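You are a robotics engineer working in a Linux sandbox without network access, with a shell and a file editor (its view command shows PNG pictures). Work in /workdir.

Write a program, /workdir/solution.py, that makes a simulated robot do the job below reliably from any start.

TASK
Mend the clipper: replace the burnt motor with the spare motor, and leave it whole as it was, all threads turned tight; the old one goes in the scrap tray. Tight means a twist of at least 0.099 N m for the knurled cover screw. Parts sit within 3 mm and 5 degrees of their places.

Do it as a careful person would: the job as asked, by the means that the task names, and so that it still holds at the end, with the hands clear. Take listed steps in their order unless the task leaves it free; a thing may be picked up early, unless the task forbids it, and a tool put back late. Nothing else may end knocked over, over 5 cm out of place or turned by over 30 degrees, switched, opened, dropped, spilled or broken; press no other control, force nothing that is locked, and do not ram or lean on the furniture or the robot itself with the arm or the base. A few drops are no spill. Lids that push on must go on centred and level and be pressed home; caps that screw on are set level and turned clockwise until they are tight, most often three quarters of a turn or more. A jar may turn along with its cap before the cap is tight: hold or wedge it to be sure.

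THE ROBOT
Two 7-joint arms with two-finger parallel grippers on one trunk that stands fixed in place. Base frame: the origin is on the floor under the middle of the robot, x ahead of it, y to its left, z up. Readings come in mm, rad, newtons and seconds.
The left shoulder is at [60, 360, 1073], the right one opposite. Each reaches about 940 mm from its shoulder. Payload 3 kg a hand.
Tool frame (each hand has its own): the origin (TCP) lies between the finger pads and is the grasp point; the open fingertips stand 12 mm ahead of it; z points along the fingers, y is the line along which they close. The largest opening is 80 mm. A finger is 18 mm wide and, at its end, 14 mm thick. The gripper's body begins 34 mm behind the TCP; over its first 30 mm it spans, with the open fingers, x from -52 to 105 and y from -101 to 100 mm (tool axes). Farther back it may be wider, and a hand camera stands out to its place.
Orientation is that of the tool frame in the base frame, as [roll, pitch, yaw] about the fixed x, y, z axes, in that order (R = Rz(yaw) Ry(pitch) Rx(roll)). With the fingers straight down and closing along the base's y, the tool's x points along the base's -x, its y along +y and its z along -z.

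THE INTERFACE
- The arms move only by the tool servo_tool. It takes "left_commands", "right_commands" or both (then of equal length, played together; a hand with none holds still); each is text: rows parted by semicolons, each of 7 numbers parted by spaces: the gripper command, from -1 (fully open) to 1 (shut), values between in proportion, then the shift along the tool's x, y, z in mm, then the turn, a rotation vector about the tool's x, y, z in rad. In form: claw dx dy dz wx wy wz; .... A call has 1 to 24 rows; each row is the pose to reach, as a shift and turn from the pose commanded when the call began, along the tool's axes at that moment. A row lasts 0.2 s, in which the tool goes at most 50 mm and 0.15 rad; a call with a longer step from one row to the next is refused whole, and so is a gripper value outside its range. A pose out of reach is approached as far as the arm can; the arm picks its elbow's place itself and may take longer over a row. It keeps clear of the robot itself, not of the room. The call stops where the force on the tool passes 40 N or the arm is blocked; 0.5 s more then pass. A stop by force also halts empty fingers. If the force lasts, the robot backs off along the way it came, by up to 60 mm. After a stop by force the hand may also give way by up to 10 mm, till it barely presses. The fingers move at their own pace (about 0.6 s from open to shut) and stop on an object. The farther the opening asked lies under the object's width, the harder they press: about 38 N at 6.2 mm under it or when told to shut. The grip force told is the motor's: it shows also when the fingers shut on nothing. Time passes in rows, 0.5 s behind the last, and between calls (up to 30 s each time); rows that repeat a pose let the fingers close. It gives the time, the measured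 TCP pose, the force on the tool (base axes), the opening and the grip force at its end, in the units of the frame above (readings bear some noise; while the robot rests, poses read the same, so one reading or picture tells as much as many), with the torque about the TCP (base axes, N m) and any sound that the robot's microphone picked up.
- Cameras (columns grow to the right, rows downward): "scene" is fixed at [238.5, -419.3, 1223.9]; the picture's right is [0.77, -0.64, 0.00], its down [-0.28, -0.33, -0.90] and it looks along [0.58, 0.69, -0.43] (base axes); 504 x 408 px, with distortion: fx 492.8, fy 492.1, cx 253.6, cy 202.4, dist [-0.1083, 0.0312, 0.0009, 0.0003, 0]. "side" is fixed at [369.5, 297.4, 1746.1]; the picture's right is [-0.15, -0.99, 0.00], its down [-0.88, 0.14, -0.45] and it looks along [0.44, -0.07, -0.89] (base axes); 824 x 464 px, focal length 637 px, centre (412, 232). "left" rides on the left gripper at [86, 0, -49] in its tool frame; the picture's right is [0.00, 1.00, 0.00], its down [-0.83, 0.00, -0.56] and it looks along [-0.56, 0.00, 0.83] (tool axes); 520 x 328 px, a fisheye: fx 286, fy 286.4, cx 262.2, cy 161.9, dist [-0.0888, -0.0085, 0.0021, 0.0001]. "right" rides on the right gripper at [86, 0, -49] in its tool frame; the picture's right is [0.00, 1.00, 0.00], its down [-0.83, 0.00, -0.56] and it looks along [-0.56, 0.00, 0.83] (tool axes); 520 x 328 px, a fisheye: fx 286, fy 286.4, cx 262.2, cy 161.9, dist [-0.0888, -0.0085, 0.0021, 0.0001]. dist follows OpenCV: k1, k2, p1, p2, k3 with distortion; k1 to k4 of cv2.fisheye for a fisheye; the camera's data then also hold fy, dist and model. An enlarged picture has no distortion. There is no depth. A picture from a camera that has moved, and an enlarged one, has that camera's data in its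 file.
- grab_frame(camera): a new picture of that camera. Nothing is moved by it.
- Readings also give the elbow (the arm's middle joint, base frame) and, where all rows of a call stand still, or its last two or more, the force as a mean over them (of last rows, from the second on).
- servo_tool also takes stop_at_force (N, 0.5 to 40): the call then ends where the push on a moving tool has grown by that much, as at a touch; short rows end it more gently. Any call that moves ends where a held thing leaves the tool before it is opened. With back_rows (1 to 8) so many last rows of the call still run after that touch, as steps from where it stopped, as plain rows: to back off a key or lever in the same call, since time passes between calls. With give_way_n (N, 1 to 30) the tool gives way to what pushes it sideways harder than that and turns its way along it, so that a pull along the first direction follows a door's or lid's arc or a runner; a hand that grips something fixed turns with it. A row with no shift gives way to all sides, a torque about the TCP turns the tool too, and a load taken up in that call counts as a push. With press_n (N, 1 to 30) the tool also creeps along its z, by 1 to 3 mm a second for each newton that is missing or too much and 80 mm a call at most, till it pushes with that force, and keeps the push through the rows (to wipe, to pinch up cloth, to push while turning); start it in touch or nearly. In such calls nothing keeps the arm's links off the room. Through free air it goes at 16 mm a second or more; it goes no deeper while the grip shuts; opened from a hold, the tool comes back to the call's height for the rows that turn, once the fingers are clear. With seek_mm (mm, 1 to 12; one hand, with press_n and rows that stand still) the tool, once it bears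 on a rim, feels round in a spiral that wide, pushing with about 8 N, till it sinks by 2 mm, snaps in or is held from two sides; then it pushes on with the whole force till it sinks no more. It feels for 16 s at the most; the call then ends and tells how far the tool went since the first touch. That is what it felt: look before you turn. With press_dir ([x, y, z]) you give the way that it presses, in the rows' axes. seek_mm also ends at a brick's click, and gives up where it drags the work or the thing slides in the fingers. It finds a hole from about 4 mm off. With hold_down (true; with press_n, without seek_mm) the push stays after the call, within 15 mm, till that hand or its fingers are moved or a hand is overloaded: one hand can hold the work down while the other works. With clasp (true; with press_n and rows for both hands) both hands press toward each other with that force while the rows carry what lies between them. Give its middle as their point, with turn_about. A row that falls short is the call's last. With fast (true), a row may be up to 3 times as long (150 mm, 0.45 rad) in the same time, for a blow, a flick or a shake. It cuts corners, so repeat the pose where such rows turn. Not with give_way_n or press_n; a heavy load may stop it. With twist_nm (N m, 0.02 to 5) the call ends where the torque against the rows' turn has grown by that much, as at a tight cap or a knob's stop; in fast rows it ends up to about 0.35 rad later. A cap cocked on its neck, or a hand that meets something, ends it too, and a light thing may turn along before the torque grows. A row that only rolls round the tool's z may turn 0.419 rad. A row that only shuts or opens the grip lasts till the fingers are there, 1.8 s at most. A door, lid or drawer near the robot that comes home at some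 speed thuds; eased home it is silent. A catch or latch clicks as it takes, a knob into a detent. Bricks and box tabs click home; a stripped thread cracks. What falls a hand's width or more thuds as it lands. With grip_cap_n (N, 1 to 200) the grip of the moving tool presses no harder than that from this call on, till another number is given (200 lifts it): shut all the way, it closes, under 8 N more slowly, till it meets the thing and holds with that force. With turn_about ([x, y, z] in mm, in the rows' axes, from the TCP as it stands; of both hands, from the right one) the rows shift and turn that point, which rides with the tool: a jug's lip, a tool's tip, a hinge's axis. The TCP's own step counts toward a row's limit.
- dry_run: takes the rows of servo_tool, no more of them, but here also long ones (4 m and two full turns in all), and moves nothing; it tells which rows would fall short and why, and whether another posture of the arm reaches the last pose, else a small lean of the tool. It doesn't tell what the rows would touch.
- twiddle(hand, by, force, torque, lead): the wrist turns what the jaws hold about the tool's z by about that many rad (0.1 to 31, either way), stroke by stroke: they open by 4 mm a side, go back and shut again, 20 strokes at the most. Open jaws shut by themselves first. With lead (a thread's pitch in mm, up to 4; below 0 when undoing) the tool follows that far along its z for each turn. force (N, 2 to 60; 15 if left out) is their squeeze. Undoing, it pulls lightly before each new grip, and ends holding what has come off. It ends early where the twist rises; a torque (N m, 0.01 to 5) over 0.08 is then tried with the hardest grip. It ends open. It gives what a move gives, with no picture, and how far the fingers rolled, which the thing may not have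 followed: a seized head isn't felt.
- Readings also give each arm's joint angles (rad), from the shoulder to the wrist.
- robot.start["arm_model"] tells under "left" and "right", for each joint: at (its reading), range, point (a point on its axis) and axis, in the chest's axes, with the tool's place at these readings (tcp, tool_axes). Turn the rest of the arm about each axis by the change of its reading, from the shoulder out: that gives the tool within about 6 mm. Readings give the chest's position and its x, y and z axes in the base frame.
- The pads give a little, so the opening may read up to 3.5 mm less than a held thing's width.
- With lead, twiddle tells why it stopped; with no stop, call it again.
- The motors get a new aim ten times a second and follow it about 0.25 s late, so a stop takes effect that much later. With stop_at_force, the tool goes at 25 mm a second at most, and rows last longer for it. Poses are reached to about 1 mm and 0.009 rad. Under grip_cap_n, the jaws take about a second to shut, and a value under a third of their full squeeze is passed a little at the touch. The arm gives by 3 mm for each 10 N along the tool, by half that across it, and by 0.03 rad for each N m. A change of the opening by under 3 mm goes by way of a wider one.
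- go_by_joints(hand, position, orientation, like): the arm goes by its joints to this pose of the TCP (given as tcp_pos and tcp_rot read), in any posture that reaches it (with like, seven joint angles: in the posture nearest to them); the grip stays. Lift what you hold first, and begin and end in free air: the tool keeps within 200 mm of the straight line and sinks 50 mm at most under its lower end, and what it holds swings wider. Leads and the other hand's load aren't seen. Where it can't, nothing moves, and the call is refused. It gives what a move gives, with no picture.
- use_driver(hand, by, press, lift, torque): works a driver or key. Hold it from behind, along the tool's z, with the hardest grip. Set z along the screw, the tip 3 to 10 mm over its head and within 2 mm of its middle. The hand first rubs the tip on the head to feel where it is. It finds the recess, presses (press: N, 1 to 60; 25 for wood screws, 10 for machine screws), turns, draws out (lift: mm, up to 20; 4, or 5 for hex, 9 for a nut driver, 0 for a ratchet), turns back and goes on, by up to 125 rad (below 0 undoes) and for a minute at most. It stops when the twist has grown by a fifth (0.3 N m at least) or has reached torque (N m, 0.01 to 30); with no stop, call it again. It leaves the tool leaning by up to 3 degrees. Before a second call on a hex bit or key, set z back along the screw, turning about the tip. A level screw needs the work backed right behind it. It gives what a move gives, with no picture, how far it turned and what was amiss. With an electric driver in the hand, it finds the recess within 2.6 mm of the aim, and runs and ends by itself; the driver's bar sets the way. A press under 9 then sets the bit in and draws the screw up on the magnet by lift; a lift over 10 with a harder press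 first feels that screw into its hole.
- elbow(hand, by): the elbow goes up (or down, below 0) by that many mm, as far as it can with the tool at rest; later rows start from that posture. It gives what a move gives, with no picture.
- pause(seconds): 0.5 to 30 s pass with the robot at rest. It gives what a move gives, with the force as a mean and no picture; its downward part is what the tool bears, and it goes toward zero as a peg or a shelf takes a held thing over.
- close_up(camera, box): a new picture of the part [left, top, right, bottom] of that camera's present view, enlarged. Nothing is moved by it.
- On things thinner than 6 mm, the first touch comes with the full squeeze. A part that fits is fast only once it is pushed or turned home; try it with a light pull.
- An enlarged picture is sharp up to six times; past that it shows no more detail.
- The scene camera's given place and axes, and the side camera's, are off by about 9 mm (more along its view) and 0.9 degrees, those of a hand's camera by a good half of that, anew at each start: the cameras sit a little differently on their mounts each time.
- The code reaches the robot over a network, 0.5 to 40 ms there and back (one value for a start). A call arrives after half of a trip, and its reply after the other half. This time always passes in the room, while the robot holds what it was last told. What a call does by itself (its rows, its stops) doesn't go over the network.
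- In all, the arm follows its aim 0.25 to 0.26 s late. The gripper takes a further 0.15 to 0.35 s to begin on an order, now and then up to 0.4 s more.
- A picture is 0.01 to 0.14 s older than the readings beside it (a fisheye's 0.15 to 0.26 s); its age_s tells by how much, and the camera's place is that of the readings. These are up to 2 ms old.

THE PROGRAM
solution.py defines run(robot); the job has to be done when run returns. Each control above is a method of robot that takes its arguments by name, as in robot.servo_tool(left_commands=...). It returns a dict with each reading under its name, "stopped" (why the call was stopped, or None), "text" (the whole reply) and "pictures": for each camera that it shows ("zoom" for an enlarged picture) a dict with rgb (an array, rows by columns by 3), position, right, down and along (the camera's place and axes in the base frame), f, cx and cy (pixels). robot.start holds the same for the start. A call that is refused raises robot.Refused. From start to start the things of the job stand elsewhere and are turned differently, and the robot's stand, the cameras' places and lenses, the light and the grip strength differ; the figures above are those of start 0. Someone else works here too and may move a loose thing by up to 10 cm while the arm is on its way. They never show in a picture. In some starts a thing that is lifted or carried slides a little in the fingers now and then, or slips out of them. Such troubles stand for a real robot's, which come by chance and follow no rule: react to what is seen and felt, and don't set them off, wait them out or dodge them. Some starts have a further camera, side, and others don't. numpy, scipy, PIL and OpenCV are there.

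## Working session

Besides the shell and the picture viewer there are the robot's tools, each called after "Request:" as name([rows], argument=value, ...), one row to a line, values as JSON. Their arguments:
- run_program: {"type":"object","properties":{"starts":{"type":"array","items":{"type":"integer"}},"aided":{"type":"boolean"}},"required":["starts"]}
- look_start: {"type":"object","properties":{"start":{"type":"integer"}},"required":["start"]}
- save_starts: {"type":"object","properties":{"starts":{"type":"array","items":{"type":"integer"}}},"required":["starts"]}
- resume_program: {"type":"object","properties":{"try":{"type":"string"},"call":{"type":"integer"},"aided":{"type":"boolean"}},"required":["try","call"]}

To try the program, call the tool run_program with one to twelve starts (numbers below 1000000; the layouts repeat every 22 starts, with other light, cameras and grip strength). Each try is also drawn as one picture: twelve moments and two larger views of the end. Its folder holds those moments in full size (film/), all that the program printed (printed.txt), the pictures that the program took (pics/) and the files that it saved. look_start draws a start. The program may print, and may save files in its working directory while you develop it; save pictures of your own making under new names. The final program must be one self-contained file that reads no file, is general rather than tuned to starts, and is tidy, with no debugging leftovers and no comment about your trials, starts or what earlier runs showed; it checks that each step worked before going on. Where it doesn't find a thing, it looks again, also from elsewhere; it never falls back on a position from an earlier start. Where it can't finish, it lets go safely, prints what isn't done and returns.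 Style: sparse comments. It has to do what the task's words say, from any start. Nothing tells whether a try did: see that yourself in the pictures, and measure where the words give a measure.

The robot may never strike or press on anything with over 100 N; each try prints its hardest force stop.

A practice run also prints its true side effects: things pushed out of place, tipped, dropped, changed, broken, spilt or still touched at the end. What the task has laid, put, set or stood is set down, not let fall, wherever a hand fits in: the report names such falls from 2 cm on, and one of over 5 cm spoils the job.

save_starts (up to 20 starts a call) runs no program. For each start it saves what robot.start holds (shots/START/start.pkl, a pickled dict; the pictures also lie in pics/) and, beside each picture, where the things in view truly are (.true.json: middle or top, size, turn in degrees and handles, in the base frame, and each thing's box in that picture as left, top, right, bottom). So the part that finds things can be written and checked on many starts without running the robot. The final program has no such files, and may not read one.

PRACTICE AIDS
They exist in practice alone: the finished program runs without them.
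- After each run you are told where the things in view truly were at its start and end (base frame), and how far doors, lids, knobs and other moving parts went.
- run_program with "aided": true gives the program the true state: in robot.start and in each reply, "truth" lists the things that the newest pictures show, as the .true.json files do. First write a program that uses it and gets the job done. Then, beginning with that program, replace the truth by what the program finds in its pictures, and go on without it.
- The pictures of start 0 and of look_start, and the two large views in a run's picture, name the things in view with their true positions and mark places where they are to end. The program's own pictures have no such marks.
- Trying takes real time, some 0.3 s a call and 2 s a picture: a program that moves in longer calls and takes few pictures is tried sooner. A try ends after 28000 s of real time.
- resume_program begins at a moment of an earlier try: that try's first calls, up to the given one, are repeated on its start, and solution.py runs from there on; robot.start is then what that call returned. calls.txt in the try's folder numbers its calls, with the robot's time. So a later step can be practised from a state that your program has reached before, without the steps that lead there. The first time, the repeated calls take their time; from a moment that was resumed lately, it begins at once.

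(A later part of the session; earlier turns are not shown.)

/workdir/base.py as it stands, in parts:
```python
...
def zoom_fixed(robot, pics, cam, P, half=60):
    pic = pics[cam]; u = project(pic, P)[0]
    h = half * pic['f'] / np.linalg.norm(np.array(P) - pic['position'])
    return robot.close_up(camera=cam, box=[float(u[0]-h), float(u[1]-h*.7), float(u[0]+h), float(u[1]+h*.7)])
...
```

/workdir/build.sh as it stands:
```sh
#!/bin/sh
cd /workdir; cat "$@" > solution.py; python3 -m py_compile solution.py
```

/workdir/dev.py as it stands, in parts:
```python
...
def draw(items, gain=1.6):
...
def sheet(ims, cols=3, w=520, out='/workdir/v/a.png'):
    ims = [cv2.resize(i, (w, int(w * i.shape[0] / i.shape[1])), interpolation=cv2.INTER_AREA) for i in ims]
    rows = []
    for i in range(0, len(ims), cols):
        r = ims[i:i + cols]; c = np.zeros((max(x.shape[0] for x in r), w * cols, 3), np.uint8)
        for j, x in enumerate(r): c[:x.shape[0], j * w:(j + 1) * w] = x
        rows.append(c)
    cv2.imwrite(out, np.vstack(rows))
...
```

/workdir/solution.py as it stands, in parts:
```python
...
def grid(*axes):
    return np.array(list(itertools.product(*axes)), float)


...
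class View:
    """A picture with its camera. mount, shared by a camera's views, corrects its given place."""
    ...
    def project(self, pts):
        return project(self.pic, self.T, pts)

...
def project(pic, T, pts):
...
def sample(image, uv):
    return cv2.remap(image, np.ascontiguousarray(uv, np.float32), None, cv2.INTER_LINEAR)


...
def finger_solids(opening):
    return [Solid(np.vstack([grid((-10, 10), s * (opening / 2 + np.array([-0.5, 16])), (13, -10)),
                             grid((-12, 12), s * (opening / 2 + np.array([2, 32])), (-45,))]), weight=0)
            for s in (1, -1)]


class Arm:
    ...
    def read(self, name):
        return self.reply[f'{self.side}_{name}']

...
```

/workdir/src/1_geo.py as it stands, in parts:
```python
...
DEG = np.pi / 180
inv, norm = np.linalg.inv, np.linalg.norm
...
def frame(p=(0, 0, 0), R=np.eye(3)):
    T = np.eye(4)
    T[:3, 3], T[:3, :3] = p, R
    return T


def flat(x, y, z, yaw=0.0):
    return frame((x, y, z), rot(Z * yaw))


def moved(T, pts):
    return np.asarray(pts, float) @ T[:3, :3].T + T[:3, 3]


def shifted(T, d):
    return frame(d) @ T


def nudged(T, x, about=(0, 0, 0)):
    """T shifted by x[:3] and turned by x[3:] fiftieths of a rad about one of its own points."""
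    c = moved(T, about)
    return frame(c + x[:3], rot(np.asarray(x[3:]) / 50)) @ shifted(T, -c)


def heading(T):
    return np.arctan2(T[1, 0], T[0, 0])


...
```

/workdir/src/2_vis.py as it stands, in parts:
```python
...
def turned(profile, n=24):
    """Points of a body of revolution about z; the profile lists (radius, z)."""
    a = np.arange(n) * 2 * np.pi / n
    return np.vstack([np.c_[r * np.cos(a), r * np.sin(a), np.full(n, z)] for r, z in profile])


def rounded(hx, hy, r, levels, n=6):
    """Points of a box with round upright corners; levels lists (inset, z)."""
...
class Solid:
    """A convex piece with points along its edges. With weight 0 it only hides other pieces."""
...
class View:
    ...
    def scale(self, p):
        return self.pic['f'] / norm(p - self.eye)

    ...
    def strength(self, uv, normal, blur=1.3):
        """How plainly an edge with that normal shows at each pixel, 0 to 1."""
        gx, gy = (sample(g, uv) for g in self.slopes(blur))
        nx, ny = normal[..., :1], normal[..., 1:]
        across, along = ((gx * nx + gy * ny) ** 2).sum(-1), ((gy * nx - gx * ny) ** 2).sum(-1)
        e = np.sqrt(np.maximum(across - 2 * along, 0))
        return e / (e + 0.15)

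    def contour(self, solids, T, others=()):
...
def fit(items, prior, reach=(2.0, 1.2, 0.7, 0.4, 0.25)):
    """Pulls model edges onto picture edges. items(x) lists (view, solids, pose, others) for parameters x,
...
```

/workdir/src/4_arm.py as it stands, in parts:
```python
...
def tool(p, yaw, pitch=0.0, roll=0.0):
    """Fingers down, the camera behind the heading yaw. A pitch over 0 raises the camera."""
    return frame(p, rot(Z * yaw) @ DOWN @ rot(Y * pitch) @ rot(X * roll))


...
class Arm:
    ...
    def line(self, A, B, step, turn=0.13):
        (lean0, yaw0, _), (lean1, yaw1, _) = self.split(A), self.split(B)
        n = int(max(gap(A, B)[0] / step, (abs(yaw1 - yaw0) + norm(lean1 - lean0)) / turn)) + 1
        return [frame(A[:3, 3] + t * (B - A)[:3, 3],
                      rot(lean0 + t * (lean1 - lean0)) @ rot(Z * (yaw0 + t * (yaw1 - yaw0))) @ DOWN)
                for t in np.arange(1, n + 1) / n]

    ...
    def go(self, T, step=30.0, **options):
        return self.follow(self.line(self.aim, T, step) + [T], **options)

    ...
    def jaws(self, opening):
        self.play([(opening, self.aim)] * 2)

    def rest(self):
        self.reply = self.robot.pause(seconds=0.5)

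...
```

```bash
cd /workdir; ls runs | tail -4; ls -la --time-style=full-iso runs/02[2-5]*/shots.pkl
```

```text
022_start10
022_start14
022_start17
022_start8
-rw-r--r-- 1 agent agent 18885325 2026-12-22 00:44:57.206937960 +0000 runs/022_start10/shots.pkl
-rw-r--r-- 1 agent agent 18073710 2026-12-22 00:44:53.414937829 +0000 runs/022_start14/shots.pkl
-rw-r--r-- 1 agent agent 13202624 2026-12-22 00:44:31.298937067 +0000 runs/022_start17/shots.pkl
-rw-r--r-- 1 agent agent 16449811 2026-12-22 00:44:44.318937516 +0000 runs/022_start8/shots.pkl
```

```bash
cd /workdir
cat > lab.py <<'E'
import pickle, glob, sys, time
sys.path.insert(0,'/workdir')
for f in sorted(glob.glob('/workdir/src/[0-9]_*.py')): exec(compile(open(f).read(), f, 'exec'))
from dev import *
def load(path):
    shots, truth = pickle.load(open(path + '/shots.pkl', 'rb'))
    mounts = {'l': np.zeros(6), 'r': np.zeros(6)}; V = {}
    for tag, pic, T, w, off in shots:
        v = View(pic, mounts['r' if tag[0] == 'r' else 'l'], [(finger_solids(w), T)]); v.tool = T; v.off = off
        V.setdefault(tag, []).append(v)
    return V, truth, mounts
E
cat > /tmp/s1.py <<'E'
from lab import *
ims=[]
for n in (14,17,8,10):
    V,truth,m=load(f'runs/022_start{n}')
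    print(np.std([v.off for k in V if k[0]!='r' for v in V[k]],axis=0), np.std([v.off for k in V if k[0]=='r' for v in V[k]],axis=0))
    xs,ys=np.arange(1100,350,-1.5),np.arange(720,-500,-1.5)
    G=grid(xs,ys,[742]).reshape(len(xs),len(ys),3)
    for v in V['survey']:
        ims.append(sample(v.rgb,v.project(G))[:,:,::-1])
sheet(ims,2,640)
E
PYTHONPATH=. python3 /tmp/s1.py
```

```text
Traceback (most recent call last):
  File "/tmp/s1.py", line 1, in <module>
    from lab import *
  File "/workdir/lab.py", line 3, in <module>
    for f in sorted(glob.glob('/workdir/src/[0-9]_*.py')): exec(compile(open(f).read(), f, 'exec'))
                                                           ~~~~^^^^^^^^^^^^^^^^^^^^^^^^^^^^^^^^^^^^
  File "/workdir/src/1_geo.py", line 4, in <module>
    import cv2
ModuleNotFoundError: No module named 'cv2'
```

View /workdir/v/a.png

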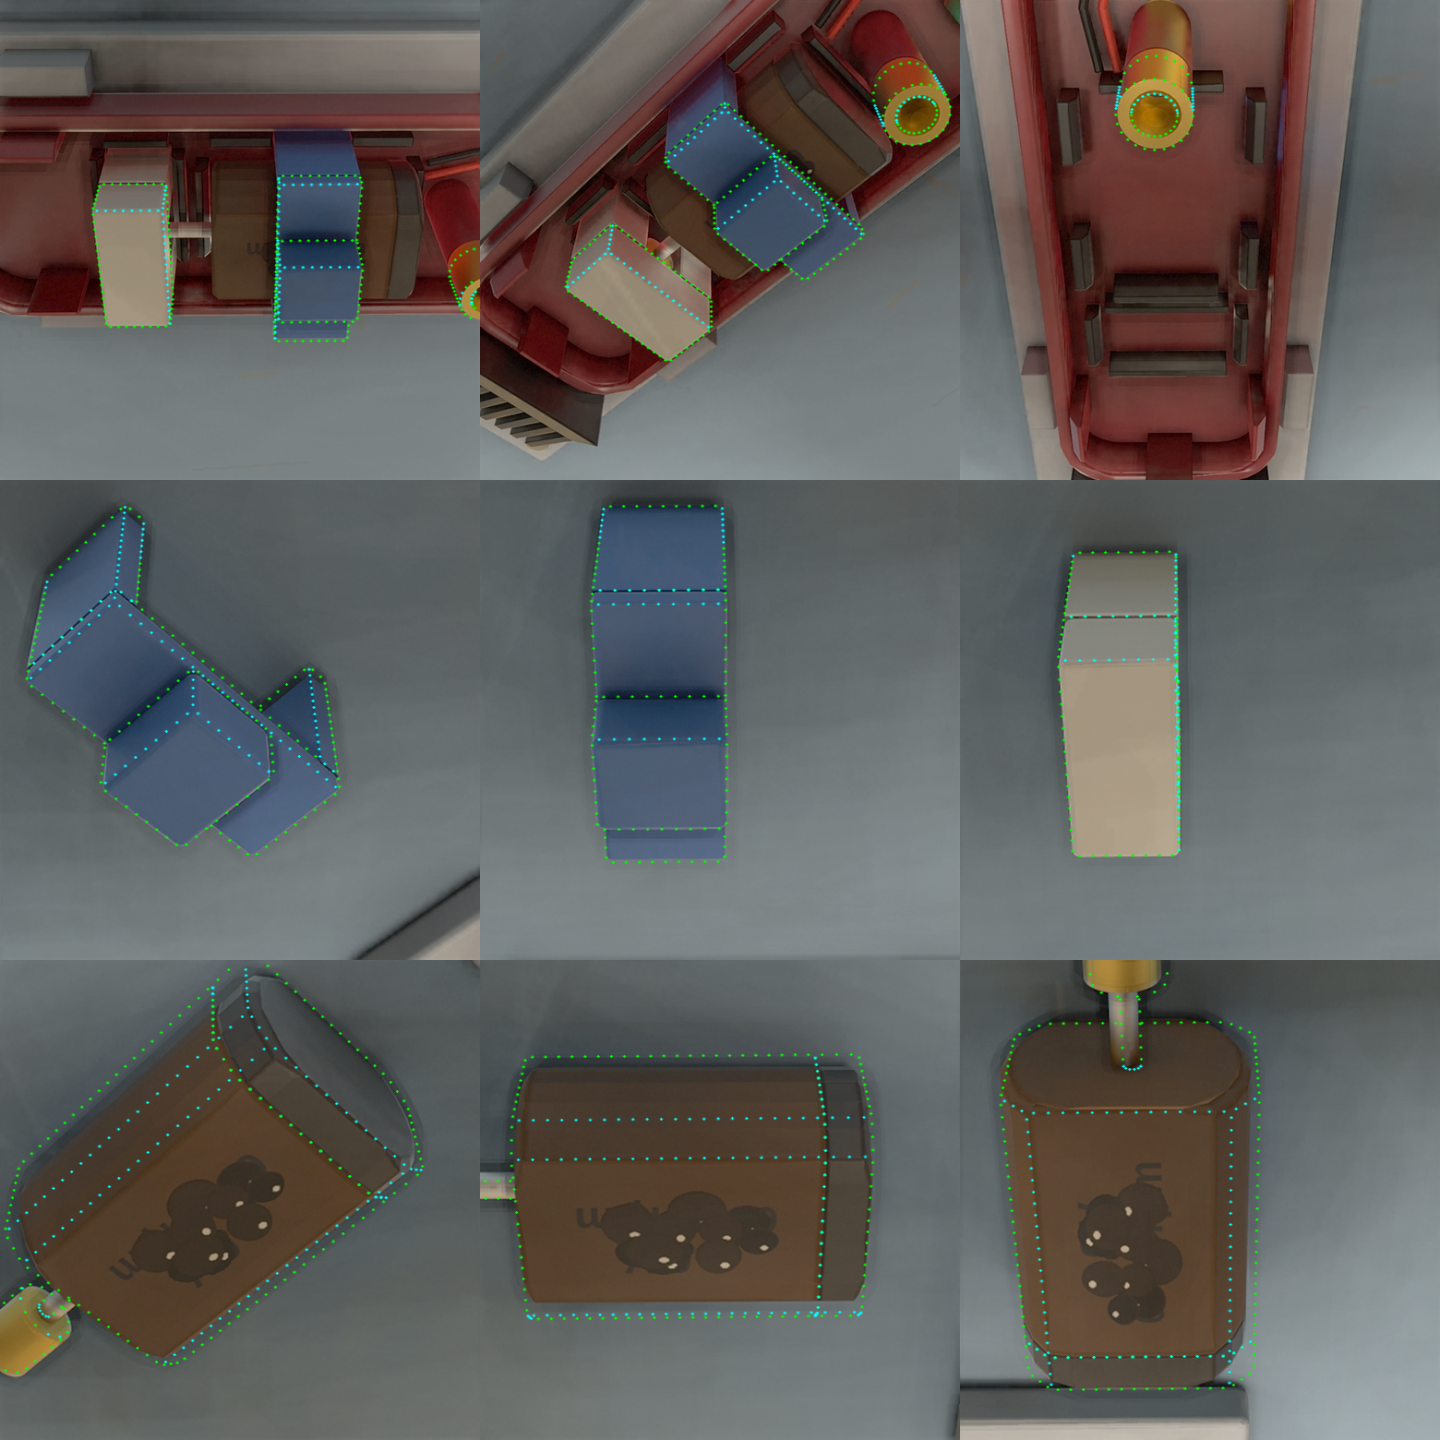

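```bash
cd /workdir; cat > py <<'E'
#!/bin/sh
cd /workdir; rm -f v/a.png; PYTHONPATH=/workdir:$PYTHONPATH exec python3 "$@"
E
chmod +x py; ./py /tmp/s1.py
```

```text
[0.14 0.2  0.14] [0.15 0.29 0.18]
[0.15 0.13 0.16] [0.34 0.07 0.09]
[0.14 0.15 0.12] [0.04 0.04 0.03]
[0.15 0.12 0.17] [0.12 0.25 0.15]
```

View /workdir/v/a.png

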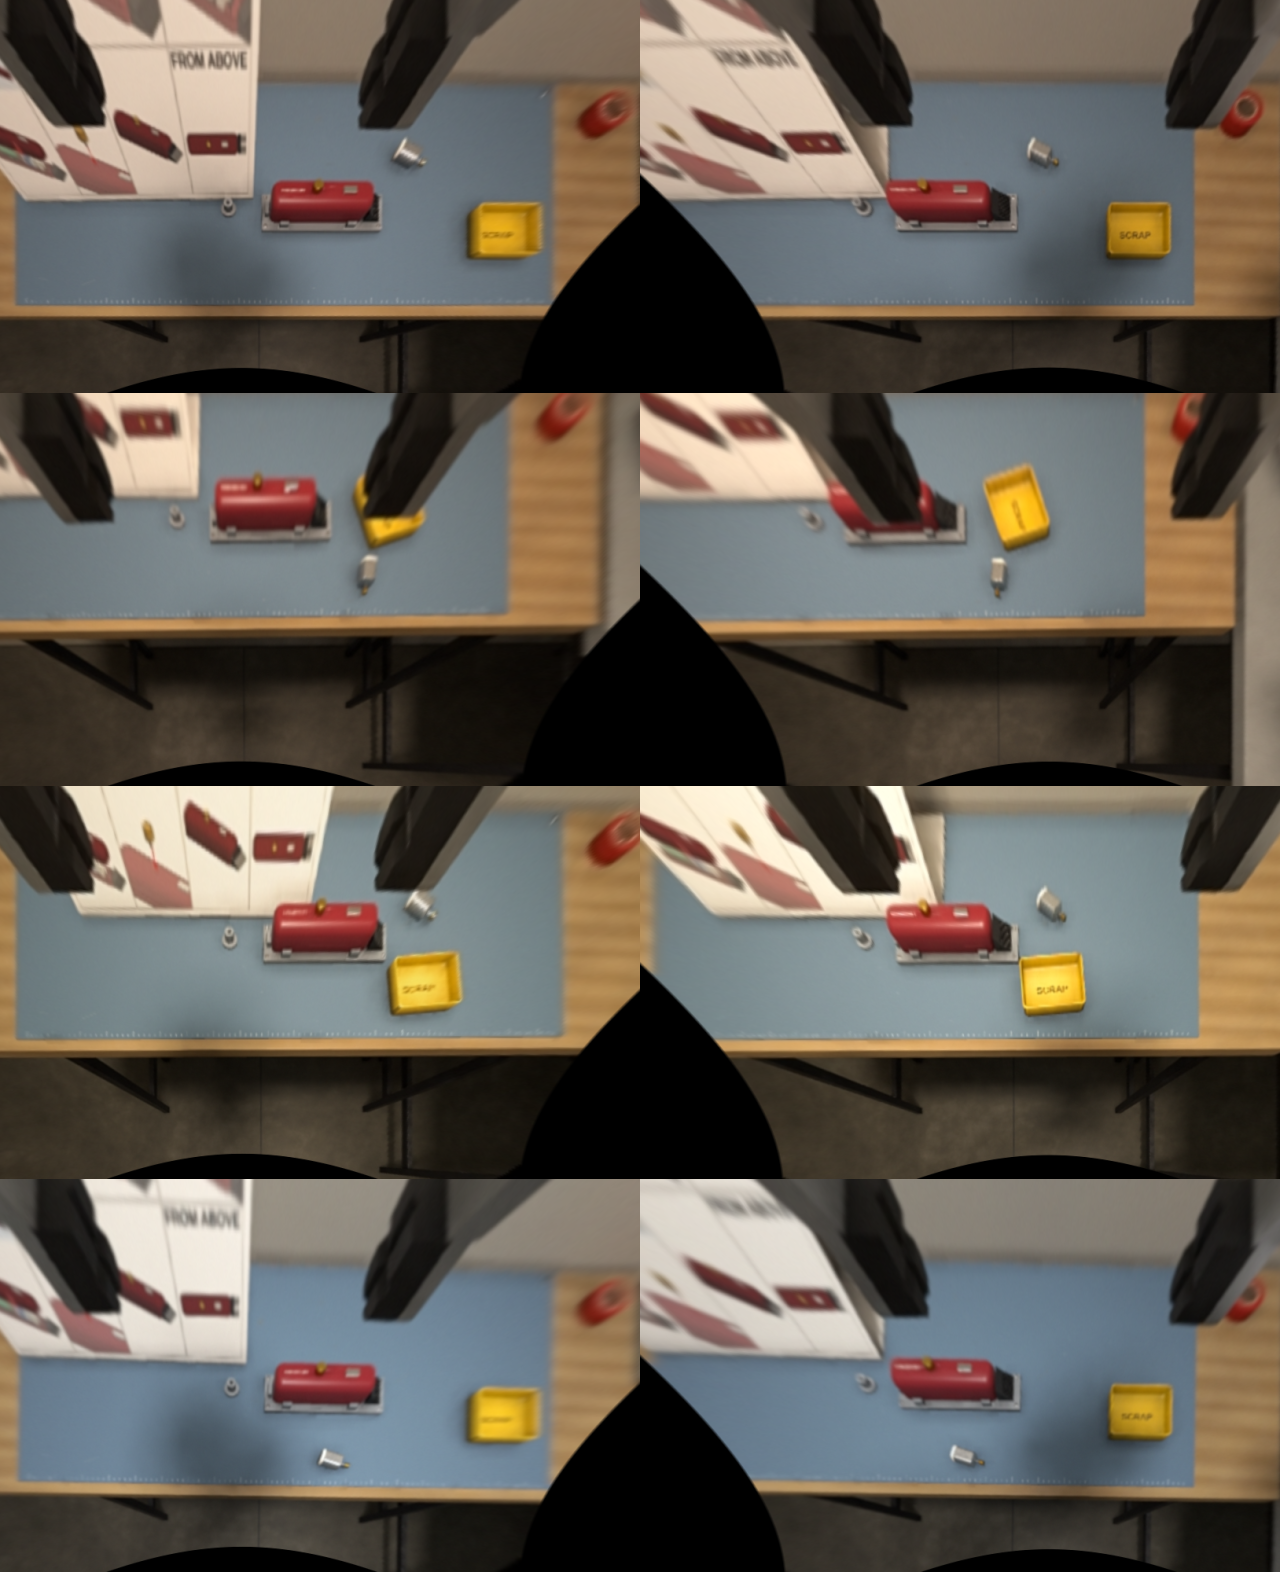

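```bash
cd /workdir; cat > src/3_parts.py <<'E'
E
cat > /tmp/c1.py <<'E'
from lab import *
HEAD=[Solid(turned([(7.95,11),(7.95,20.2),(7.15,21)]),step=1)]
def shell(lo): return rounded(86.5,23,14,[(0,lo)]+[(12*(1-np.cos(t)),11.5+16*np.sin(t)) for t in np.linspace(0,np.pi/2,7)])
SHELL=[Solid(shell(-3),step=4,weight=.5)]
SW=[Solid(grid((30,52),(-5.9,5.9),(27.5,29)))]
JIG=[Solid(grid((-113,113),(-33.2,33.2),(0,6.5)),step=4)]
def at(solids,d):
    out=[]
    for s in solids:
        import copy; c=copy.copy(s); c.pts=s.pts+d; c.edges=s.edges.copy(); c.edges[:,:3]+=d; c.planes=s.planes.copy(); c.planes[:,3]-=s.planes[:,:3]@d; out.append(c)
    return out
CLOSED=at(HEAD,[-29,0,38])+at(SHELL+SW,[-15,0,21])
ALL=CLOSED+at(JIG,[-1.3,0,0])
def search(view, solids, poses, span, step, others=()):
    r=np.arange(-span,span+step/2,step); D=grid(r,r,[0]); out=[]
    for T in poses:
        P,uv,normal,w=view.contour(solids,T,others)
        k=max(1,len(P)//150); P,normal,w=P[::k],normal[::k],w[::k]
        blur=max(1.3,round(.6*step*view.scale(T[:3,3]),1))
        e=view.strength(view.project(moved(T,P)+D[:,None]),normal[None],blur)@w/w.sum()
        out.append((e.max(),shifted(T,D[e.argmax()])))
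    return sorted(out,key=lambda o:-o[0])
MARKS=np.array([(-29,0,59),(37,0,50),(15,0,50),(0,30,6),(0,-30,6)])
def calibrate(views,T,mount,free=20):
    seen=[]; m=mount.copy()
    for i,v in enumerate(views):
        span=14 if i<3 else 6
        s,B=search(v,ALL,[T],span,1)[0]
        x,s2=fit(lambda x:[(v,CLOSED,nudged(B,[*x[:3],0,0,x[3]]),())],[3,3,1,1],(1,.6,.4))
        seen.append(v.project(moved(nudged(B,[*x[:3],0,0,x[3]]),MARKS[:3])))
        T0=T
        def res(x):
            mount[:]=x[:6]; P=moved(nudged(T0,[*x[6:9],0,0,x[9]]),MARKS[:3])
            return np.concatenate([(v.project(P)-u).ravel()/v.scale(P[0])/.5 for v,u in zip(views,seen)]+[x[:6]/[4,4,4,.7,.7,.7],x[6:]/free])
        r=least_squares(res,np.r_[mount,np.zeros(4)]); res(r.x); T=nudged(T0,[*r.x[6:9],0,0,r.x[9]])
    m0=mount.copy(); T0=T
    def items(x):
        mount[:]=m0+x[:6]; B=nudged(T0,[*x[6:9],0,0,x[9]])
        return [(v,CLOSED[::2],B,[(CLOSED[1:2],B)]) for v in views]
    x,s=fit(items,[4,4,4,.7,.7,.7,free,free,free,free],(1,.6,.4,.25,.25))
    return items(x)[0][2],s,m0
if __name__=='__main__':
  res={}
  for n in (14,17,8,10):
    V,truth,m=load(f'runs/022_start{n}')
    c=truth['hair clipper body']['centre']
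    xs,ys=np.arange(480,900,4.),np.arange(-300,300,4.)
    def agree(z):
        G=grid(xs,ys,[z]).reshape(len(xs),len(ys),3)
        a,b=(cv2.GaussianBlur(sample(v.log,v.project(G)),(0,0),1) for v in V['survey'])
        a,b=(i-cv2.GaussianBlur(i,(0,0),6) for i in (a,b))
        return np.minimum(np.abs(a-b),.2).mean()
    zs=np.arange(640,860,4); print(n,'z',zs[np.argmin([agree(z) for z in zs])])
    t=time.time()
    r=search(V['wide'][0],ALL,[flat(c[0]+8,c[1]-6,748,a*DEG) for a in (-96,-93,-90,-87,-84,90,87,93)],24,2); print([round(a[0],2) for a in r],r[0][1][:3,3],heading(r[0][1])/DEG)
    T,s,m0=calibrate(V['cal'],r[0][1],m['l'])
    print('  T',T[:3,3]-[c[0],c[1],742],heading(T)/DEG,s,m['l'],m0,time.time()-t)
    Tr,s,m0=calibrate(V['rcal'],T,m['r'],.05); print('  R',m['r'],s,len(V['rcal']))
    Tr,s,m0=calibrate(V['rcal'][:1],T,m['r'],.05); print('  R1',m['r'],s)
    Tr,s,m0=calibrate(V['rcal'],T,m['r'],.05)
    res[n]=(m['l'].copy(),m['r'].copy(),T)
  pickle.dump(res,open('/tmp/cal.pkl','wb'))
E
./py /tmp/c1.py
```

```text
14 z 752
[np.float64(0.7), np.float64(0.61), np.float64(0.6), np.float64(0.51), np.float64(0.48), np.float64(0.48), np.float64(0.43), np.float64(0.43)] [686. 109. 748.] -89.99999999999999
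  T [ 0.03 -0.22  0.16] -90.05308777001436 0.8022225206451137 [-2.86  0.77  3.99 -0.08 -0.37 -0.07] [-2.98  0.72  4.16 -0.11 -0.31 -0.01] 1.522721767425537
  R [-0.52 -1.62  1.12  0.13  0.84  0.68] 0.7905999570244476 4
  R1 [2.3  1.68 2.78 0.34 0.21 0.1 ] 0.8604275055169367
17 z 640
[np.float64(0.67), np.float64(0.64), np.float64(0.56), np.float64(0.51), np.float64(0.48), np.float64(0.48), np.float64(0.43), np.float64(0.43)] [838. 205. 748.] -89.99999999999999
  T [ 0.01 -0.81 -0.96] -89.71008941667056 0.7458947866095308 [-1.63  0.64  3.3   0.84  0.32  0.35] [-1.81  0.43  2.5   0.64  0.4   0.12] 1.3291926383972168
  R [0.1  3.29 1.27 0.1  1.18 1.11] 0.6471631896105116 1
  R1 [-2.43  1.66 -1.7   0.07  1.23  0.73] 0.636533731258549
8 z 756
[np.float64(0.75), np.float64(0.66), np.float64(0.62), np.float64(0.55), np.float64(0.51), np.float64(0.51), np.float64(0.44), np.float64(0.43)] [786. 107. 748.] -89.99999999999999
  T [ 0.08 -0.01 -0.01] -89.93025379873833 0.8252254086918283 [-2.51 -1.05  9.7  -0.35  0.21  0.11] [-2.27 -0.36  8.71 -0.26  0.09  0.07] 1.3760077953338623
  R [0.23 3.48 5.1  0.64 0.16 0.78] 0.7937450548789149 3
  R1 [ 0.66  2.66  3.84  0.53 -0.14  0.53] 0.6569733695023464
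10 z 736
[np.float64(0.64), np.float64(0.61), np.float64(0.5), np.float64(0.49), np.float64(0.49), np.float64(0.46), np.float64(0.44), np.float64(0.4)] [684. 105. 748.] -89.99999999999999
  T [-0.16 -0.3  -0.2 ] -90.37265792213012 0.7732116197432232 [-0.52  2.16  2.23  0.04  0.08 -0.93] [-0.55  1.56  2.15 -0.2   0.07 -0.14] 1.4873135089874268
  R [-5.72  1.07  6.96 -0.68 -0.23  1.07] 0.8210930604243377 4
  R1 [-1.3   4.    5.66  0.04 -0.83  1.59] 0.8398092579282189
```

```bash
cd /workdir; cat > /tmp/c2.py <<'E'
from lab import *
cal=pickle.load(open('/tmp/cal.pkl','rb'))
def section(x0,x1,r=13.5,f=10,n=5):
    a=np.linspace(-np.arcsin(f/r),np.arcsin(f/r),n)
    return np.array([(x,s*r*np.cos(t),10+r*np.sin(t)) for x in (x0,x1) for s in (1,-1) for t in a])
def rod(r,x0,x1,y=0,z=10): return turned([(r,x0),(r,x1)],12)[:,[2,0,1]]+[0,y,z]
MOTOR=[Solid(section(-14,19,n=7)),Solid(section(-19,-14,n=7)),Solid(rod(1,19,29)),Solid(rod(3.5,29,37))]
STAND=[Solid(turned([(14,0),(14,3)])),Solid(turned([(7,3),(7,16)])),Solid(turned([(3,15.98),(3,16.02)]))]
TRAY=[Solid(rounded(55,45,8,[(0,0),(0,22)]),step=3),Solid(rounded(51,41,5,[(0,21.99),(0,22.01)]),step=3)]
its=[]
for n in (14,17,8,10):
    V,truth,m=load(f'runs/022_start{n}'); m['l'][:],m['r'][:],T=cal[n]
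    t=truth['spare motor']; M=flat(*t['centre'][:2],742,t['yaw']*DEG)@frame((-9,0,0))
    x,s=fit(lambda x:[(v,MOTOR,nudged(M,[*x[:3],0,0,x[3]]),()) for v in V['spare motor']],[3,3,.01,3]); print(n,'motor',x,s)
    its+=[(v,MOTOR,nudged(M,[*x[:3],0,0,x[3]]),()) for v in V['spare motor'][-1:]]
    x,s=fit(lambda x:[(v,MOTOR,nudged(M,[*x[:3],0,0,x[3]]),()) for v in V['rspare']],[3,3,.01,3],(3,2,1,.5,.3)); print(n,'rmotor',x,s)
    from c1 import search
    s,S=search(V['stand'][1],STAND,[T@frame((-175,10,0))],30,2)[0]
    x,s=fit(lambda x:[(v,STAND,nudged(S,[*x[:3],0,0,0]),()) for v in V['stand']],[3,3,.01]); S=nudged(S,[*x[:3],0,0,0]); print(n,'stand',(inv(T)@S)[:3,3],S[:3,3],s)
    its+=[(v,STAND,S,()) for v in V['stand'][2:]]
    t=truth['scrap tray']; M=flat(*t['centre'][:2],742,t['yaw']*DEG)
    its+=[(v,TRAY,M,()) for v in V['scrap tray'][-1:]]
ims=draw(its,1.3); sheet([ims[i] for i in (0,3,6,1,4,7,2,5,9)],3,420)
E
PYTHONPATH=/tmp:$PYTHONPATH ./py /tmp/c2.py
```

```text
14 motor [ 0.3  -0.44  0.    0.03] 0.8488622319561678
14 rmotor [ 0.24  0.43 -0.    0.08] 0.802588673009815
14 stand [-175.42   10.59    0.  ] [700.78 280.19 742.16] 0.5339763219477212
17 motor [-0.38 -0.3  -0.    0.02] 0.6578921660818012
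17 rmotor [ 3.98 -0.   -0.    0.49] 0.6289207328133074
17 stand [-174.82   10.64   -0.  ] [849.77 379.06 741.04] 0.5039753390182535
8 motor [ 0.68 -0.23  0.    0.18] 0.8528766869371383
8 rmotor [ 0.61  0.08 -0.    0.01] 0.7854617407124982
8 stand [-174.92   10.57    0.  ] [800.44 279.92 741.99] 0.5029702808801613
10 motor [-0.38 -0.29  0.   -0.73] 0.8310389346911222
10 rmotor [-0.04 -0.4   0.   -0.56] 0.8113768542812642
10 stand [-175.63   10.03    0.  ] [701.01 280.26 741.8 ] 0.5231782413354972
```

View /workdir/v/a.png

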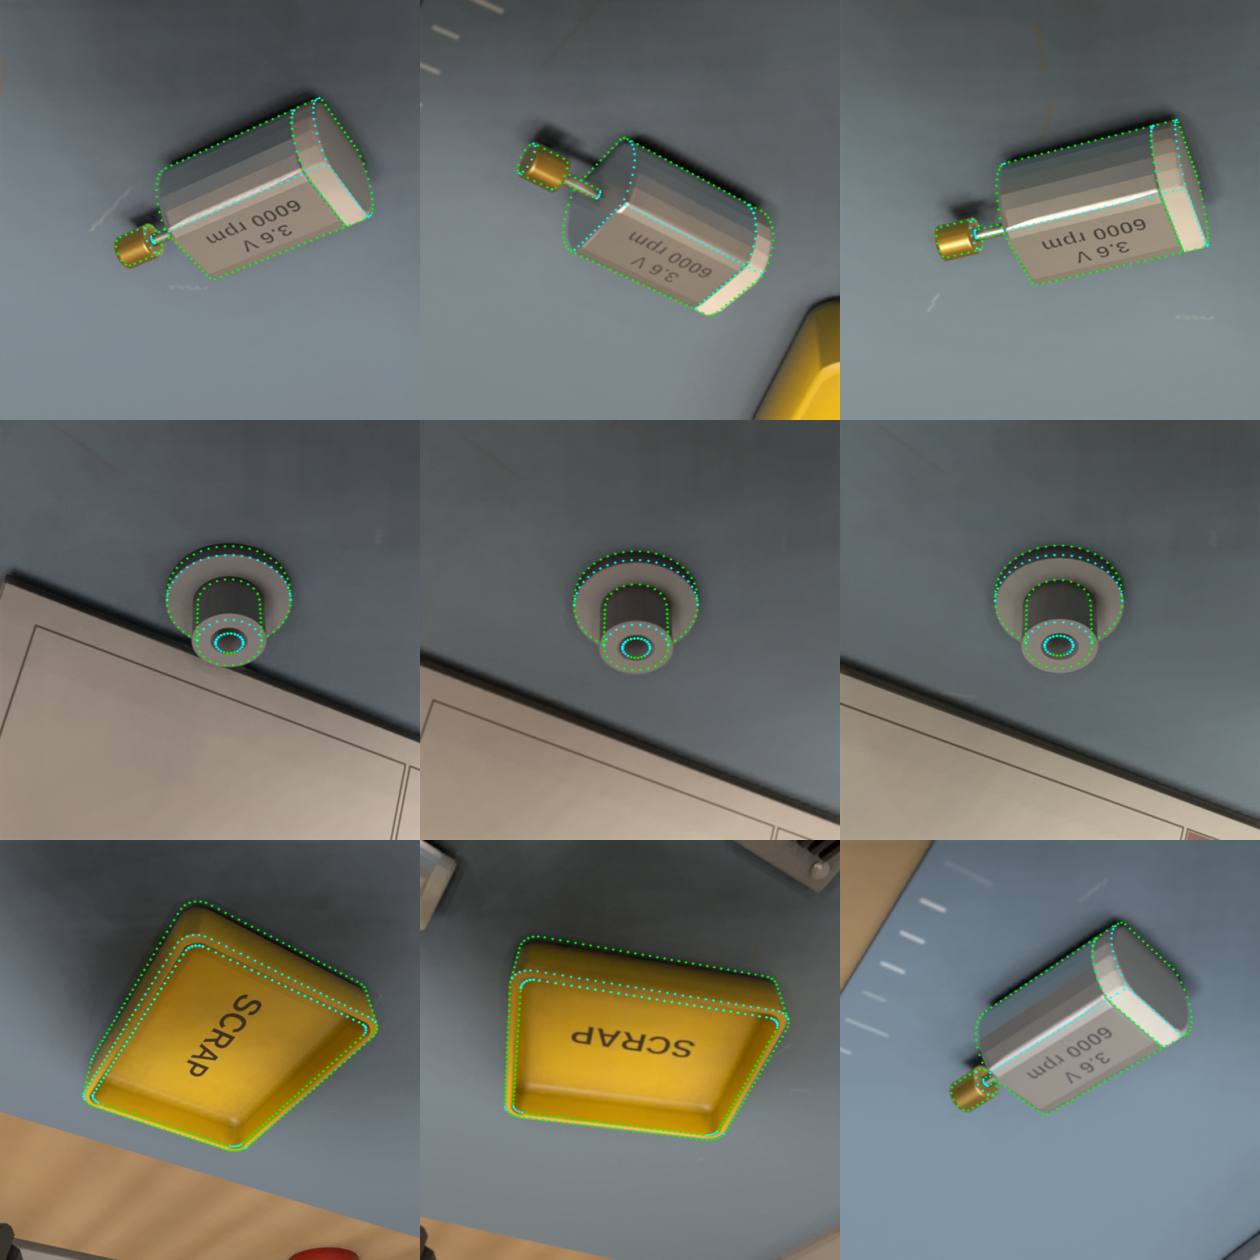

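```bash
cd /workdir; cat > /tmp/c3.py <<'E'
from lab import *
from c1 import search, SHELL, HEAD, SW, JIG
cal=pickle.load(open('/tmp/cal.pkl','rb'))
def section(x0,x1,r=13.5,f=10,n=7):
    a=np.linspace(-np.arcsin(f/r),np.arcsin(f/r),n)
    return np.array([(x,s*r*np.cos(t),10+r*np.sin(t)) for x in (x0,x1) for s in (1,-1) for t in a])
def rod(r,x0,x1,y=0,z=10): return turned([(r,x0),(r,x1)],12)[:,[2,0,1]]+[0,y,z]
def chroma(v): return np.dstack([v.log[...,0]-v.log[...,1],v.log[...,2]-v.log[...,1],v.log.mean(2)])
def col(v,solid,T,wb,others=()):
    m=np.zeros(v.rgb.shape[:2],np.uint8); cv2.fillConvexPoly(m,cv2.convexHull(v.project(moved(T,solid.pts)).astype(np.int32)),1)
    m=cv2.erode(m,np.ones((3,3))); c=chroma(v)[m>0]-wb
    return f'{np.median(c,0)}±{(np.percentile(c,84,0)-np.percentile(c,16,0))/2}' if len(c) else ''
for n in (14,8,10,17):
    V,truth,m=load(f'runs/022_start{n}'); m['l'][:],m['r'][:],T=cal[n]
    t=truth['spare motor']; M=flat(*t['centre'][:2],742,t['yaw']*DEG)@frame((-9,0,0))
    CAN=[Solid(section(-14,19)),Solid(section(-19,-14))]; ECC=[Solid(rod(3.5,-4,4,0,0))]
    def items(x):
        B=nudged(M,[*x[:2],0,0,0,x[2]])
        return [(v,CAN,B@SC(1+x[3]/19,1+x[4]/13.5,1+x[5]/20),()) for v in V['spare motor']+V['rspare'][:n!=17]]+[(v,ECC,B@frame(x[6:9]+[33,0,10])@SC(1+x[9]/4,1+x[10]/3.5,1+x[10]/3.5),[(CAN,B)]) for v in V['spare motor']+V['rspare'][:n!=17]]
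    x,s=fit(items,[3]*11,(1.2,.7,.4,.25,.25)); print(n,'motor',x,s)
    S=T@frame((-175,10,0)); BASE=[Solid(turned([(14,0),(14,3)]))]; TUBE=[Solid(turned([(7.5,3),(7.5,16)]))]; HOLE=[Solid(turned([(3,15.98),(3,16.02)]))]
    def items(x):
        B=shifted(S,[*x[:2],0]); U=B@SC(1+x[4]/7.5,1+x[4]/7.5,1+x[5]/16)
        return [i for v in V['stand'] for i in ((v,BASE,B@SC(1+x[2]/14,1+x[2]/14,1+x[3]/3),[(TUBE,U)]),(v,TUBE,U,()),(v,HOLE,B@SC(1+x[6]/3,1+x[6]/3,1+x[5]/16),()))]
    x,s=fit(items,[3]*7,(1.2,.7,.4,.25,.25)); print(n,'stand',x,s)
    t=truth['scrap tray']; Q=flat(*t['centre'][:2],742,t['yaw']*DEG)
    for ins in (0,2,4):
        TRAY=[Solid(rounded(55,45,8,[(ins,0),(0,22)]),step=3)]
        x,s=fit(lambda x:[(v,TRAY,nudged(Q,[*x[:2],0,0,0,x[2]])@SC(1+x[3]/55,1+x[4]/45,1+x[5]/22),()) for v in V['scrap tray']],[3]*6); print(n,'tray',ins,x,s)
    v=V['survey'][0]; c=T[:3,3]
    wb=np.median(sample(chroma(v),v.project(grid(c[0]+np.arange(-150,0,5),c[1]+np.arange(-300,400,5),[742])[None]))[0],0); print('mat',wb)
    wb=wb-[-.22,.15,0]
    for v in (V['survey'][1],V['spare motor'][0]): print('  can',col(v,CAN[0],M,wb),'cap',col(v,CAN[1],M,wb),'ecc',col(v,ECC[0],M@frame((33,0,10)),wb))
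    for v in (V['survey'][0],V['stand'][1]): print('  stand',col(v,BASE[0],S,wb),'mat',col(v,BASE[0],S@frame((0,-40,0)),wb))
    for v in (V['survey'][1],V['scrap tray'][0]): print('  tray',col(v,TRAY[0],Q,wb))
    for v in (V['survey'][0],V['cal'][0],V['cal'][2]): print('  cover',col(v,SHELL[0],T@frame((-15,0,21)),wb),'head',col(v,HEAD[0],T@frame((-29,0,38)),wb))
E
PYTHONPATH=/tmp:$PYTHONPATH ./py /tmp/c3.py
```

```text
14 motor [-0.03  0.26  0.1  -0.34 -0.19  0.63  0.12 -0.08  0.77 -0.04  0.35] 0.83316486714418
14 stand [-0.01  0.05  0.08  1.24  0.53  0.38  0.91] 0.851533474511654
14 tray 0 [-0.22  0.35  0.01 -2.42 -1.67  1.73] 0.8345059177588261
14 tray 2 [-0.59  0.4   0.01 -0.5  -0.02  0.34] 0.8206955437962085
14 tray 4 [-4.01  5.07 -0.   -3.42 -1.64  6.06] 0.8081063944633645
mat [-0.09  0.06  4.8 ]
  can [-0.08  0.03 -0.08]±[0.06 0.05 0.28] cap [-0.06  0.01  0.14]±[0.02 0.03 0.33] ecc [ 0.01 -0.31 -0.58]±[0.07 0.17 0.18]
  can [-0.04 -0.01 -0.08]±[0.09 0.07 0.36] cap [-0.07  0.   -0.27]±[0.04 0.04 0.39] ecc [ 0.15 -0.71 -0.48]±[0.1  0.21 0.3 ]
  stand [-0.08  0.05 -0.06]±[0.01 0.01 0.29] mat [-0.22  0.15 -0.11]±[0.01 0.01 0.02]
  stand [-0.07  0.03 -0.69]±[0.03 0.02 0.39] mat [-0.19  0.11 -0.83]±[0.01 0.01 0.02]
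  tray [ 0.16 -1.21 -0.24]±[0.02 0.23 0.29]
  tray [ 0.2  -1.24 -0.52]±[0.04 0.29 0.33]
  cover [ 0.82  0.11 -0.49]±[0.17 0.05 0.29] head [ 0.37 -0.69 -0.47]±[0.36 0.23 0.41]
  cover [ 0.62  0.06 -0.76]±[0.26 0.06 0.34] head [ 0.22 -0.84 -0.31]±[0.4  0.26 0.58]
  cover [ 0.64  0.09 -1.  ]±[0.22 0.07 0.28] head [ 0.23 -0.69 -0.85]±[0.38 0.21 0.46]
8 motor [ 0.57  0.02  0.15 -0.1  -0.12  0.2   0.15  0.06  0.43 -0.03  0.36] 0.8415172853848093
8 stand [-0.12 -0.04 -0.08  1.66  0.57  0.75  0.93] 0.7747457979340806
8 tray 0 [ 1.86 -1.19 -0.05 -0.45  0.2  -2.69] 0.7880306148539753
8 tray 2 [ 0.55 -0.07 -0.05  0.43  0.93 -2.18] 0.7412964227257108
8 tray 4 [-1.53  0.97 -0.07 -1.26  1.08 -0.17] 0.6853994707847995
mat [-0.1   0.02  5.  ]
  can [-0.11  0.05 -0.17]±[0.06 0.06 0.29] cap [-0.08  0.03  0.13]±[0.03 0.04 0.25] ecc [-0.01 -0.24 -0.51]±[0.09 0.16 0.11]
  can [-0.04 -0.01 -0.22]±[0.07 0.06 0.31] cap [-0.03 -0.03 -0.08]±[0.04 0.04 0.38] ecc [ 0.1  -0.67 -0.67]±[0.13 0.27 0.45]
  stand [-0.09  0.06 -0.03]±[0.02 0.02 0.28] mat [-0.22  0.15  0.05]±[0.01 0.01 0.01]
  stand [-0.07  0.04 -0.72]±[0.03 0.02 0.41] mat [-0.2   0.11 -0.84]±[0.01 0.01 0.03]
  tray [ 0.09 -0.98  0.03]±[0.07 0.34 0.39]
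  tray [ 0.18 -0.95 -0.44]±[0.04 0.43 0.4 ]
  cover [ 0.77  0.1  -0.58]±[0.16 0.05 0.31] head [ 0.5  -0.58 -0.63]±[0.36 0.28 0.37]
  cover [ 0.6   0.05 -0.85]±[0.23 0.06 0.33] head [ 0.2  -0.85 -0.37]±[0.41 0.22 0.6 ]
  cover [ 0.6   0.07 -1.12]±[0.21 0.07 0.29] head [ 0.22 -0.7  -0.96]±[0.38 0.14 0.59]
10 motor [-0.23 -0.27 -0.55 -0.09  0.09  0.01  0.12 -0.02 -0.09 -0.09  0.32] 0.8251856487884714
10 stand [-0.1   0.43 -0.25  0.76  0.56 -0.97  0.94] 0.6385938317584593
10 tray 0 [-0.88  0.98 -0.27 -2.77 -1.9   2.03] 0.7785652820383506
10 tray 2 [-3.14  3.87 -0.31 -3.82 -2.23  5.06] 0.7377493353286112
10 tray 4 [-4.56  5.64 -0.37 -3.69 -1.81  6.24] 0.7677428535739402
mat [-0.16  0.11  4.92]
  can [-0.06  0.02  0.17]±[0.05 0.04 0.33] cap [-0.05  0.01  0.27]±[0.02 0.02 0.19] ecc [ 0.12 -0.39 -0.4 ]±[0.08 0.18 0.17]
  can [-0.02 -0.03 -0.16]±[0.05 0.05 0.43] cap [-0.02 -0.04  0.03]±[0.02 0.02 0.35] ecc [ 0.2  -0.8  -0.66]±[0.06 0.18 0.56]
  stand [-0.08  0.05 -0.04]±[0.01 0.01 0.2 ] mat [-0.22  0.15 -0.13]±[0.01 0.01 0.02]
  stand [-0.06  0.02 -0.72]±[0.03 0.02 0.35] mat [-0.19  0.11 -0.91]±[0.02 0.01 0.02]
  tray [ 0.17 -1.18 -0.24]±[0.02 0.16 0.24]
  tray [ 0.21 -1.22 -0.65]±[0.04 0.29 0.33]
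  cover [ 0.78  0.11 -0.43]±[0.19 0.04 0.31] head [ 0.31 -0.66 -0.33]±[0.32 0.17 0.37]
  cover [ 0.57  0.06 -0.83]±[0.25 0.06 0.33] head [ 0.22 -0.83 -0.35]±[0.37 0.21 0.61]
  cover [ 0.61  0.08 -1.09]±[0.23 0.07 0.28] head [ 0.23 -0.69 -0.9 ]±[0.33 0.16 0.48]
17 motor [-0.42 -0.33  0.12 -0.3   0.06 -0.09 -0.36  0.11 -0.34 -0.04  0.34] 0.7057208587213682
17 stand [ 0.9  -0.04  0.18  0.74  0.49 -0.07  0.89] 0.7246460155302685
17 tray 0 [ 0.87 -1.89  0.53  0.52 -0.82 -3.34] 0.9286055028385936
17 tray 2 [-0.47  0.44  0.53 -0.38 -1.51 -0.9 ] 0.8707750500350313
17 tray 4 [-1.81  2.69  0.52 -1.28 -2.22  1.49] 0.8567904576325488
mat [-0.08  0.03  4.94]
  can [-0.08  0.02  0.05]±[0.07 0.07 0.28] cap [-0.06 -0.    0.12]±[0.04 0.04 0.25] ecc [ 0.08 -0.3  -0.35]±[0.03 0.06 0.08]
  can [-0.03 -0.03 -0.25]±[0.08 0.07 0.41] cap [-0.02 -0.04 -0.04]±[0.03 0.03 0.3 ] ecc [ 0.19 -0.81 -0.8 ]±[0.1  0.18 0.36]
  stand [-0.08  0.06 -0.07]±[0.02 0.02 0.19] mat [-0.22  0.15  0.03]±[0.   0.   0.01]
  stand [-0.06  0.03 -0.81]±[0.03 0.03 0.43] mat [-0.19  0.12 -0.82]±[0.01 0.02 0.06]
  tray [ 0.14 -1.29 -0.1 ]±[0.04 0.29 0.27]
  tray [ 0.19 -1.28 -0.59]±[0.03 0.35 0.39]
  cover [ 0.73  0.1  -0.58]±[0.22 0.05 0.42] head [ 0.33 -0.51 -0.5 ]±[0.37 0.18 0.37]
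  cover [ 0.61  0.05 -0.92]±[0.26 0.07 0.35] head [ 0.23 -0.84 -0.46]±[0.38 0.25 0.56]
  cover [ 0.63  0.09 -1.13]±[0.24 0.07 0.3 ] head [ 0.23 -0.69 -0.96]±[0.38 0.2  0.46]
```

```bash
cd /workdir; cat > src/x_hand.py <<'E'
import pickle
def run(robot):
    import sys; sys.path.insert(0,'/workdir')
    import base
    L, R = Arm(robot, 'left'), Arm(robot, 'right')
    R.go(tool((450, -520, 950), 0))
    out=[]
    for yaw in (-34.8, 55.2):
        T=tool((600, 100, 1170), yaw*DEG)
        print(L.go(T)); L.jaws(40); L.rest()
        r=base.zoom_fixed(robot, robot.start['pictures'], 'scene', T[:3,3]+[0,0,60], 150)
        out.append((r['pictures']['zoom'], L.pose))
    pickle.dump(out,open('h.pkl','wb'))
E
./build.sh src/1_geo.py src/2_vis.py src/4_arm.py src/x_hand.py
```

```text
(no output)
```

Request:
run_program(starts=[0], aided=true)

```text
start 0: the program crashed; ended at 9 s after 5 calls; force stops 0; side effects: none; picture: runs/023_start0/film.png
truly, at the start (base frame, mm): spare motor middle [762.0, -89.0, 752.0], turned 55.0 degrees; clipper cover middle [790.0, 220.0, 778.0], turned -90.0 degrees; knurled cover screw middle [790.0, 234.0, 790.0], turned -90.0 degrees; scrap tray top [876.0, 8.0, 746.0], turned 37.0 degrees; hair clipper body middle [790.0, 205.0, 768.0], turned -90.0 degrees
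truly, at the end (base frame, mm): spare motor middle [762.0, -89.0, 752.0], turned 55.0 degrees; clipper cover middle [790.0, 220.0, 778.0], turned -90.0 degrees; knurled cover screw middle [790.0, 234.0, 790.0], turned -90.0 degrees; scrap tray top [876.0, 8.0, 746.0], turned 37.0 degrees
None
Traceback (most recent call last):
  File "solution.py", line 393, in run
    r=base.zoom_fixed(robot, robot.start['pictures'], 'scene', T[:3,3]+[0,0,60], 150)
  File "/workdir/base.py", line 84, in zoom_fixed
    return robot.close_up(camera=cam, box=[float(u[0]-h), float(u[1]-h*.7), float(u[0]+h), float(u[1]+h*.7)])
           ~~~~~~~~~~~~~~^^^^^^^^^^^^^^^^^^^^^^^^^^^^^^^^^^^^^^^^^^^^^^^^^^^^^^^^^^^^^^^^^^^^^^^^^^^^^^^^^^^^
Refused: -116.51636910499296 is not a number from 0 to 408
```

```bash
cd /workdir; cat > /tmp/h.py <<'E'
from lab import *
ims=[]
for k,(pic,T) in enumerate(pickle.load(open('runs/023_start0/h.pkl','rb'))):
    v=View(pic,np.zeros(6))
    a=np.arange(-130,130,.4); z=np.arange(-140,30,.4)
    G=np.array([[(x,0,zz) if k==0 else (0,x,zz) for x in a] for zz in z])
    im=sample(v.rgb,v.project(moved(T,G)))[:,:,::-1].copy()
    for x in range(-120,130,20): cv2.line(im,(int((x+130)/.4),0),(int((x+130)/.4),12),(0,255,0),1); cv2.putText(im,str(x),(int((x+130)/.4)-10,25),0,.35,(0,255,0))
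    for zz in range(-120,30,20): cv2.line(im,(0,int((zz+140)/.4)),(12,int((zz+140)/.4)),(0,255,0),1); cv2.putText(im,str(zz),(14,int((zz+140)/.4)+4),0,.35,(0,255,0))
    ims.append(im)
sheet(ims,2,650)
E
./py /tmp/h.py
```

```text
Traceback (most recent call last):
  File "/tmp/h.py", line 3, in <module>
    for k,(pic,T) in enumerate(pickle.load(open('runs/023_start0/h.pkl','rb'))):
                                           ~~~~^^^^^^^^^^^^^^^^^^^^^^^^^^^^^^
FileNotFoundError: [Errno 2] No such file or directory: 'runs/023_start0/h.pkl'
```

View /workdir/v/a.png

```text
The path /workdir/v/a.png does not exist. Please provide a valid path.
```

```bash
cd /workdir; sed -i 's/(600, 100, 1170)/(640, 150, 900)/; s/\[0,0,60\], 150/[0,0,55], 135/' src/x_hand.py; ./build.sh src/1_geo.py src/2_vis.py src/4_arm.py src/x_hand.py; sed -i 's/023_start0/024_start0/' /tmp/h.py
```

```text
(no output)
```

Request:
run_program(starts=[0], aided=true)

```text
start 0: the program ran to its end; ended at 14 s after 9 calls; force stops 0; side effects: none; picture: runs/024_start0/film.png
truly, at the start (base frame, mm): spare motor middle [762.0, -89.0, 752.0], turned 55.0 degrees; clipper cover middle [790.0, 220.0, 778.0], turned -90.0 degrees; knurled cover screw middle [790.0, 234.0, 790.0], turned -90.0 degrees; scrap tray top [876.0, 8.0, 746.0], turned 37.0 degrees; hair clipper body middle [790.0, 205.0, 768.0], turned -90.0 degrees
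truly, at the end (base frame, mm): spare motor middle [762.0, -89.0, 752.0], turned 55.0 degrees; clipper cover middle [790.0, 220.0, 778.0], turned -90.0 degrees; knurled cover screw middle [790.0, 234.0, 790.0], turned -90.0 degrees; scrap tray top [876.0, 8.0, 746.0], turned 37.0 degrees; hair clipper body middle [790.0, 205.0, 768.0], turned -90.0 degrees; scrap tray middle [876.0, 8.0, 753.0], turned 37.0 degrees
None
None
```

```bash
cd /workdir; ./py /tmp/h.py
```

```text
(no output)
```

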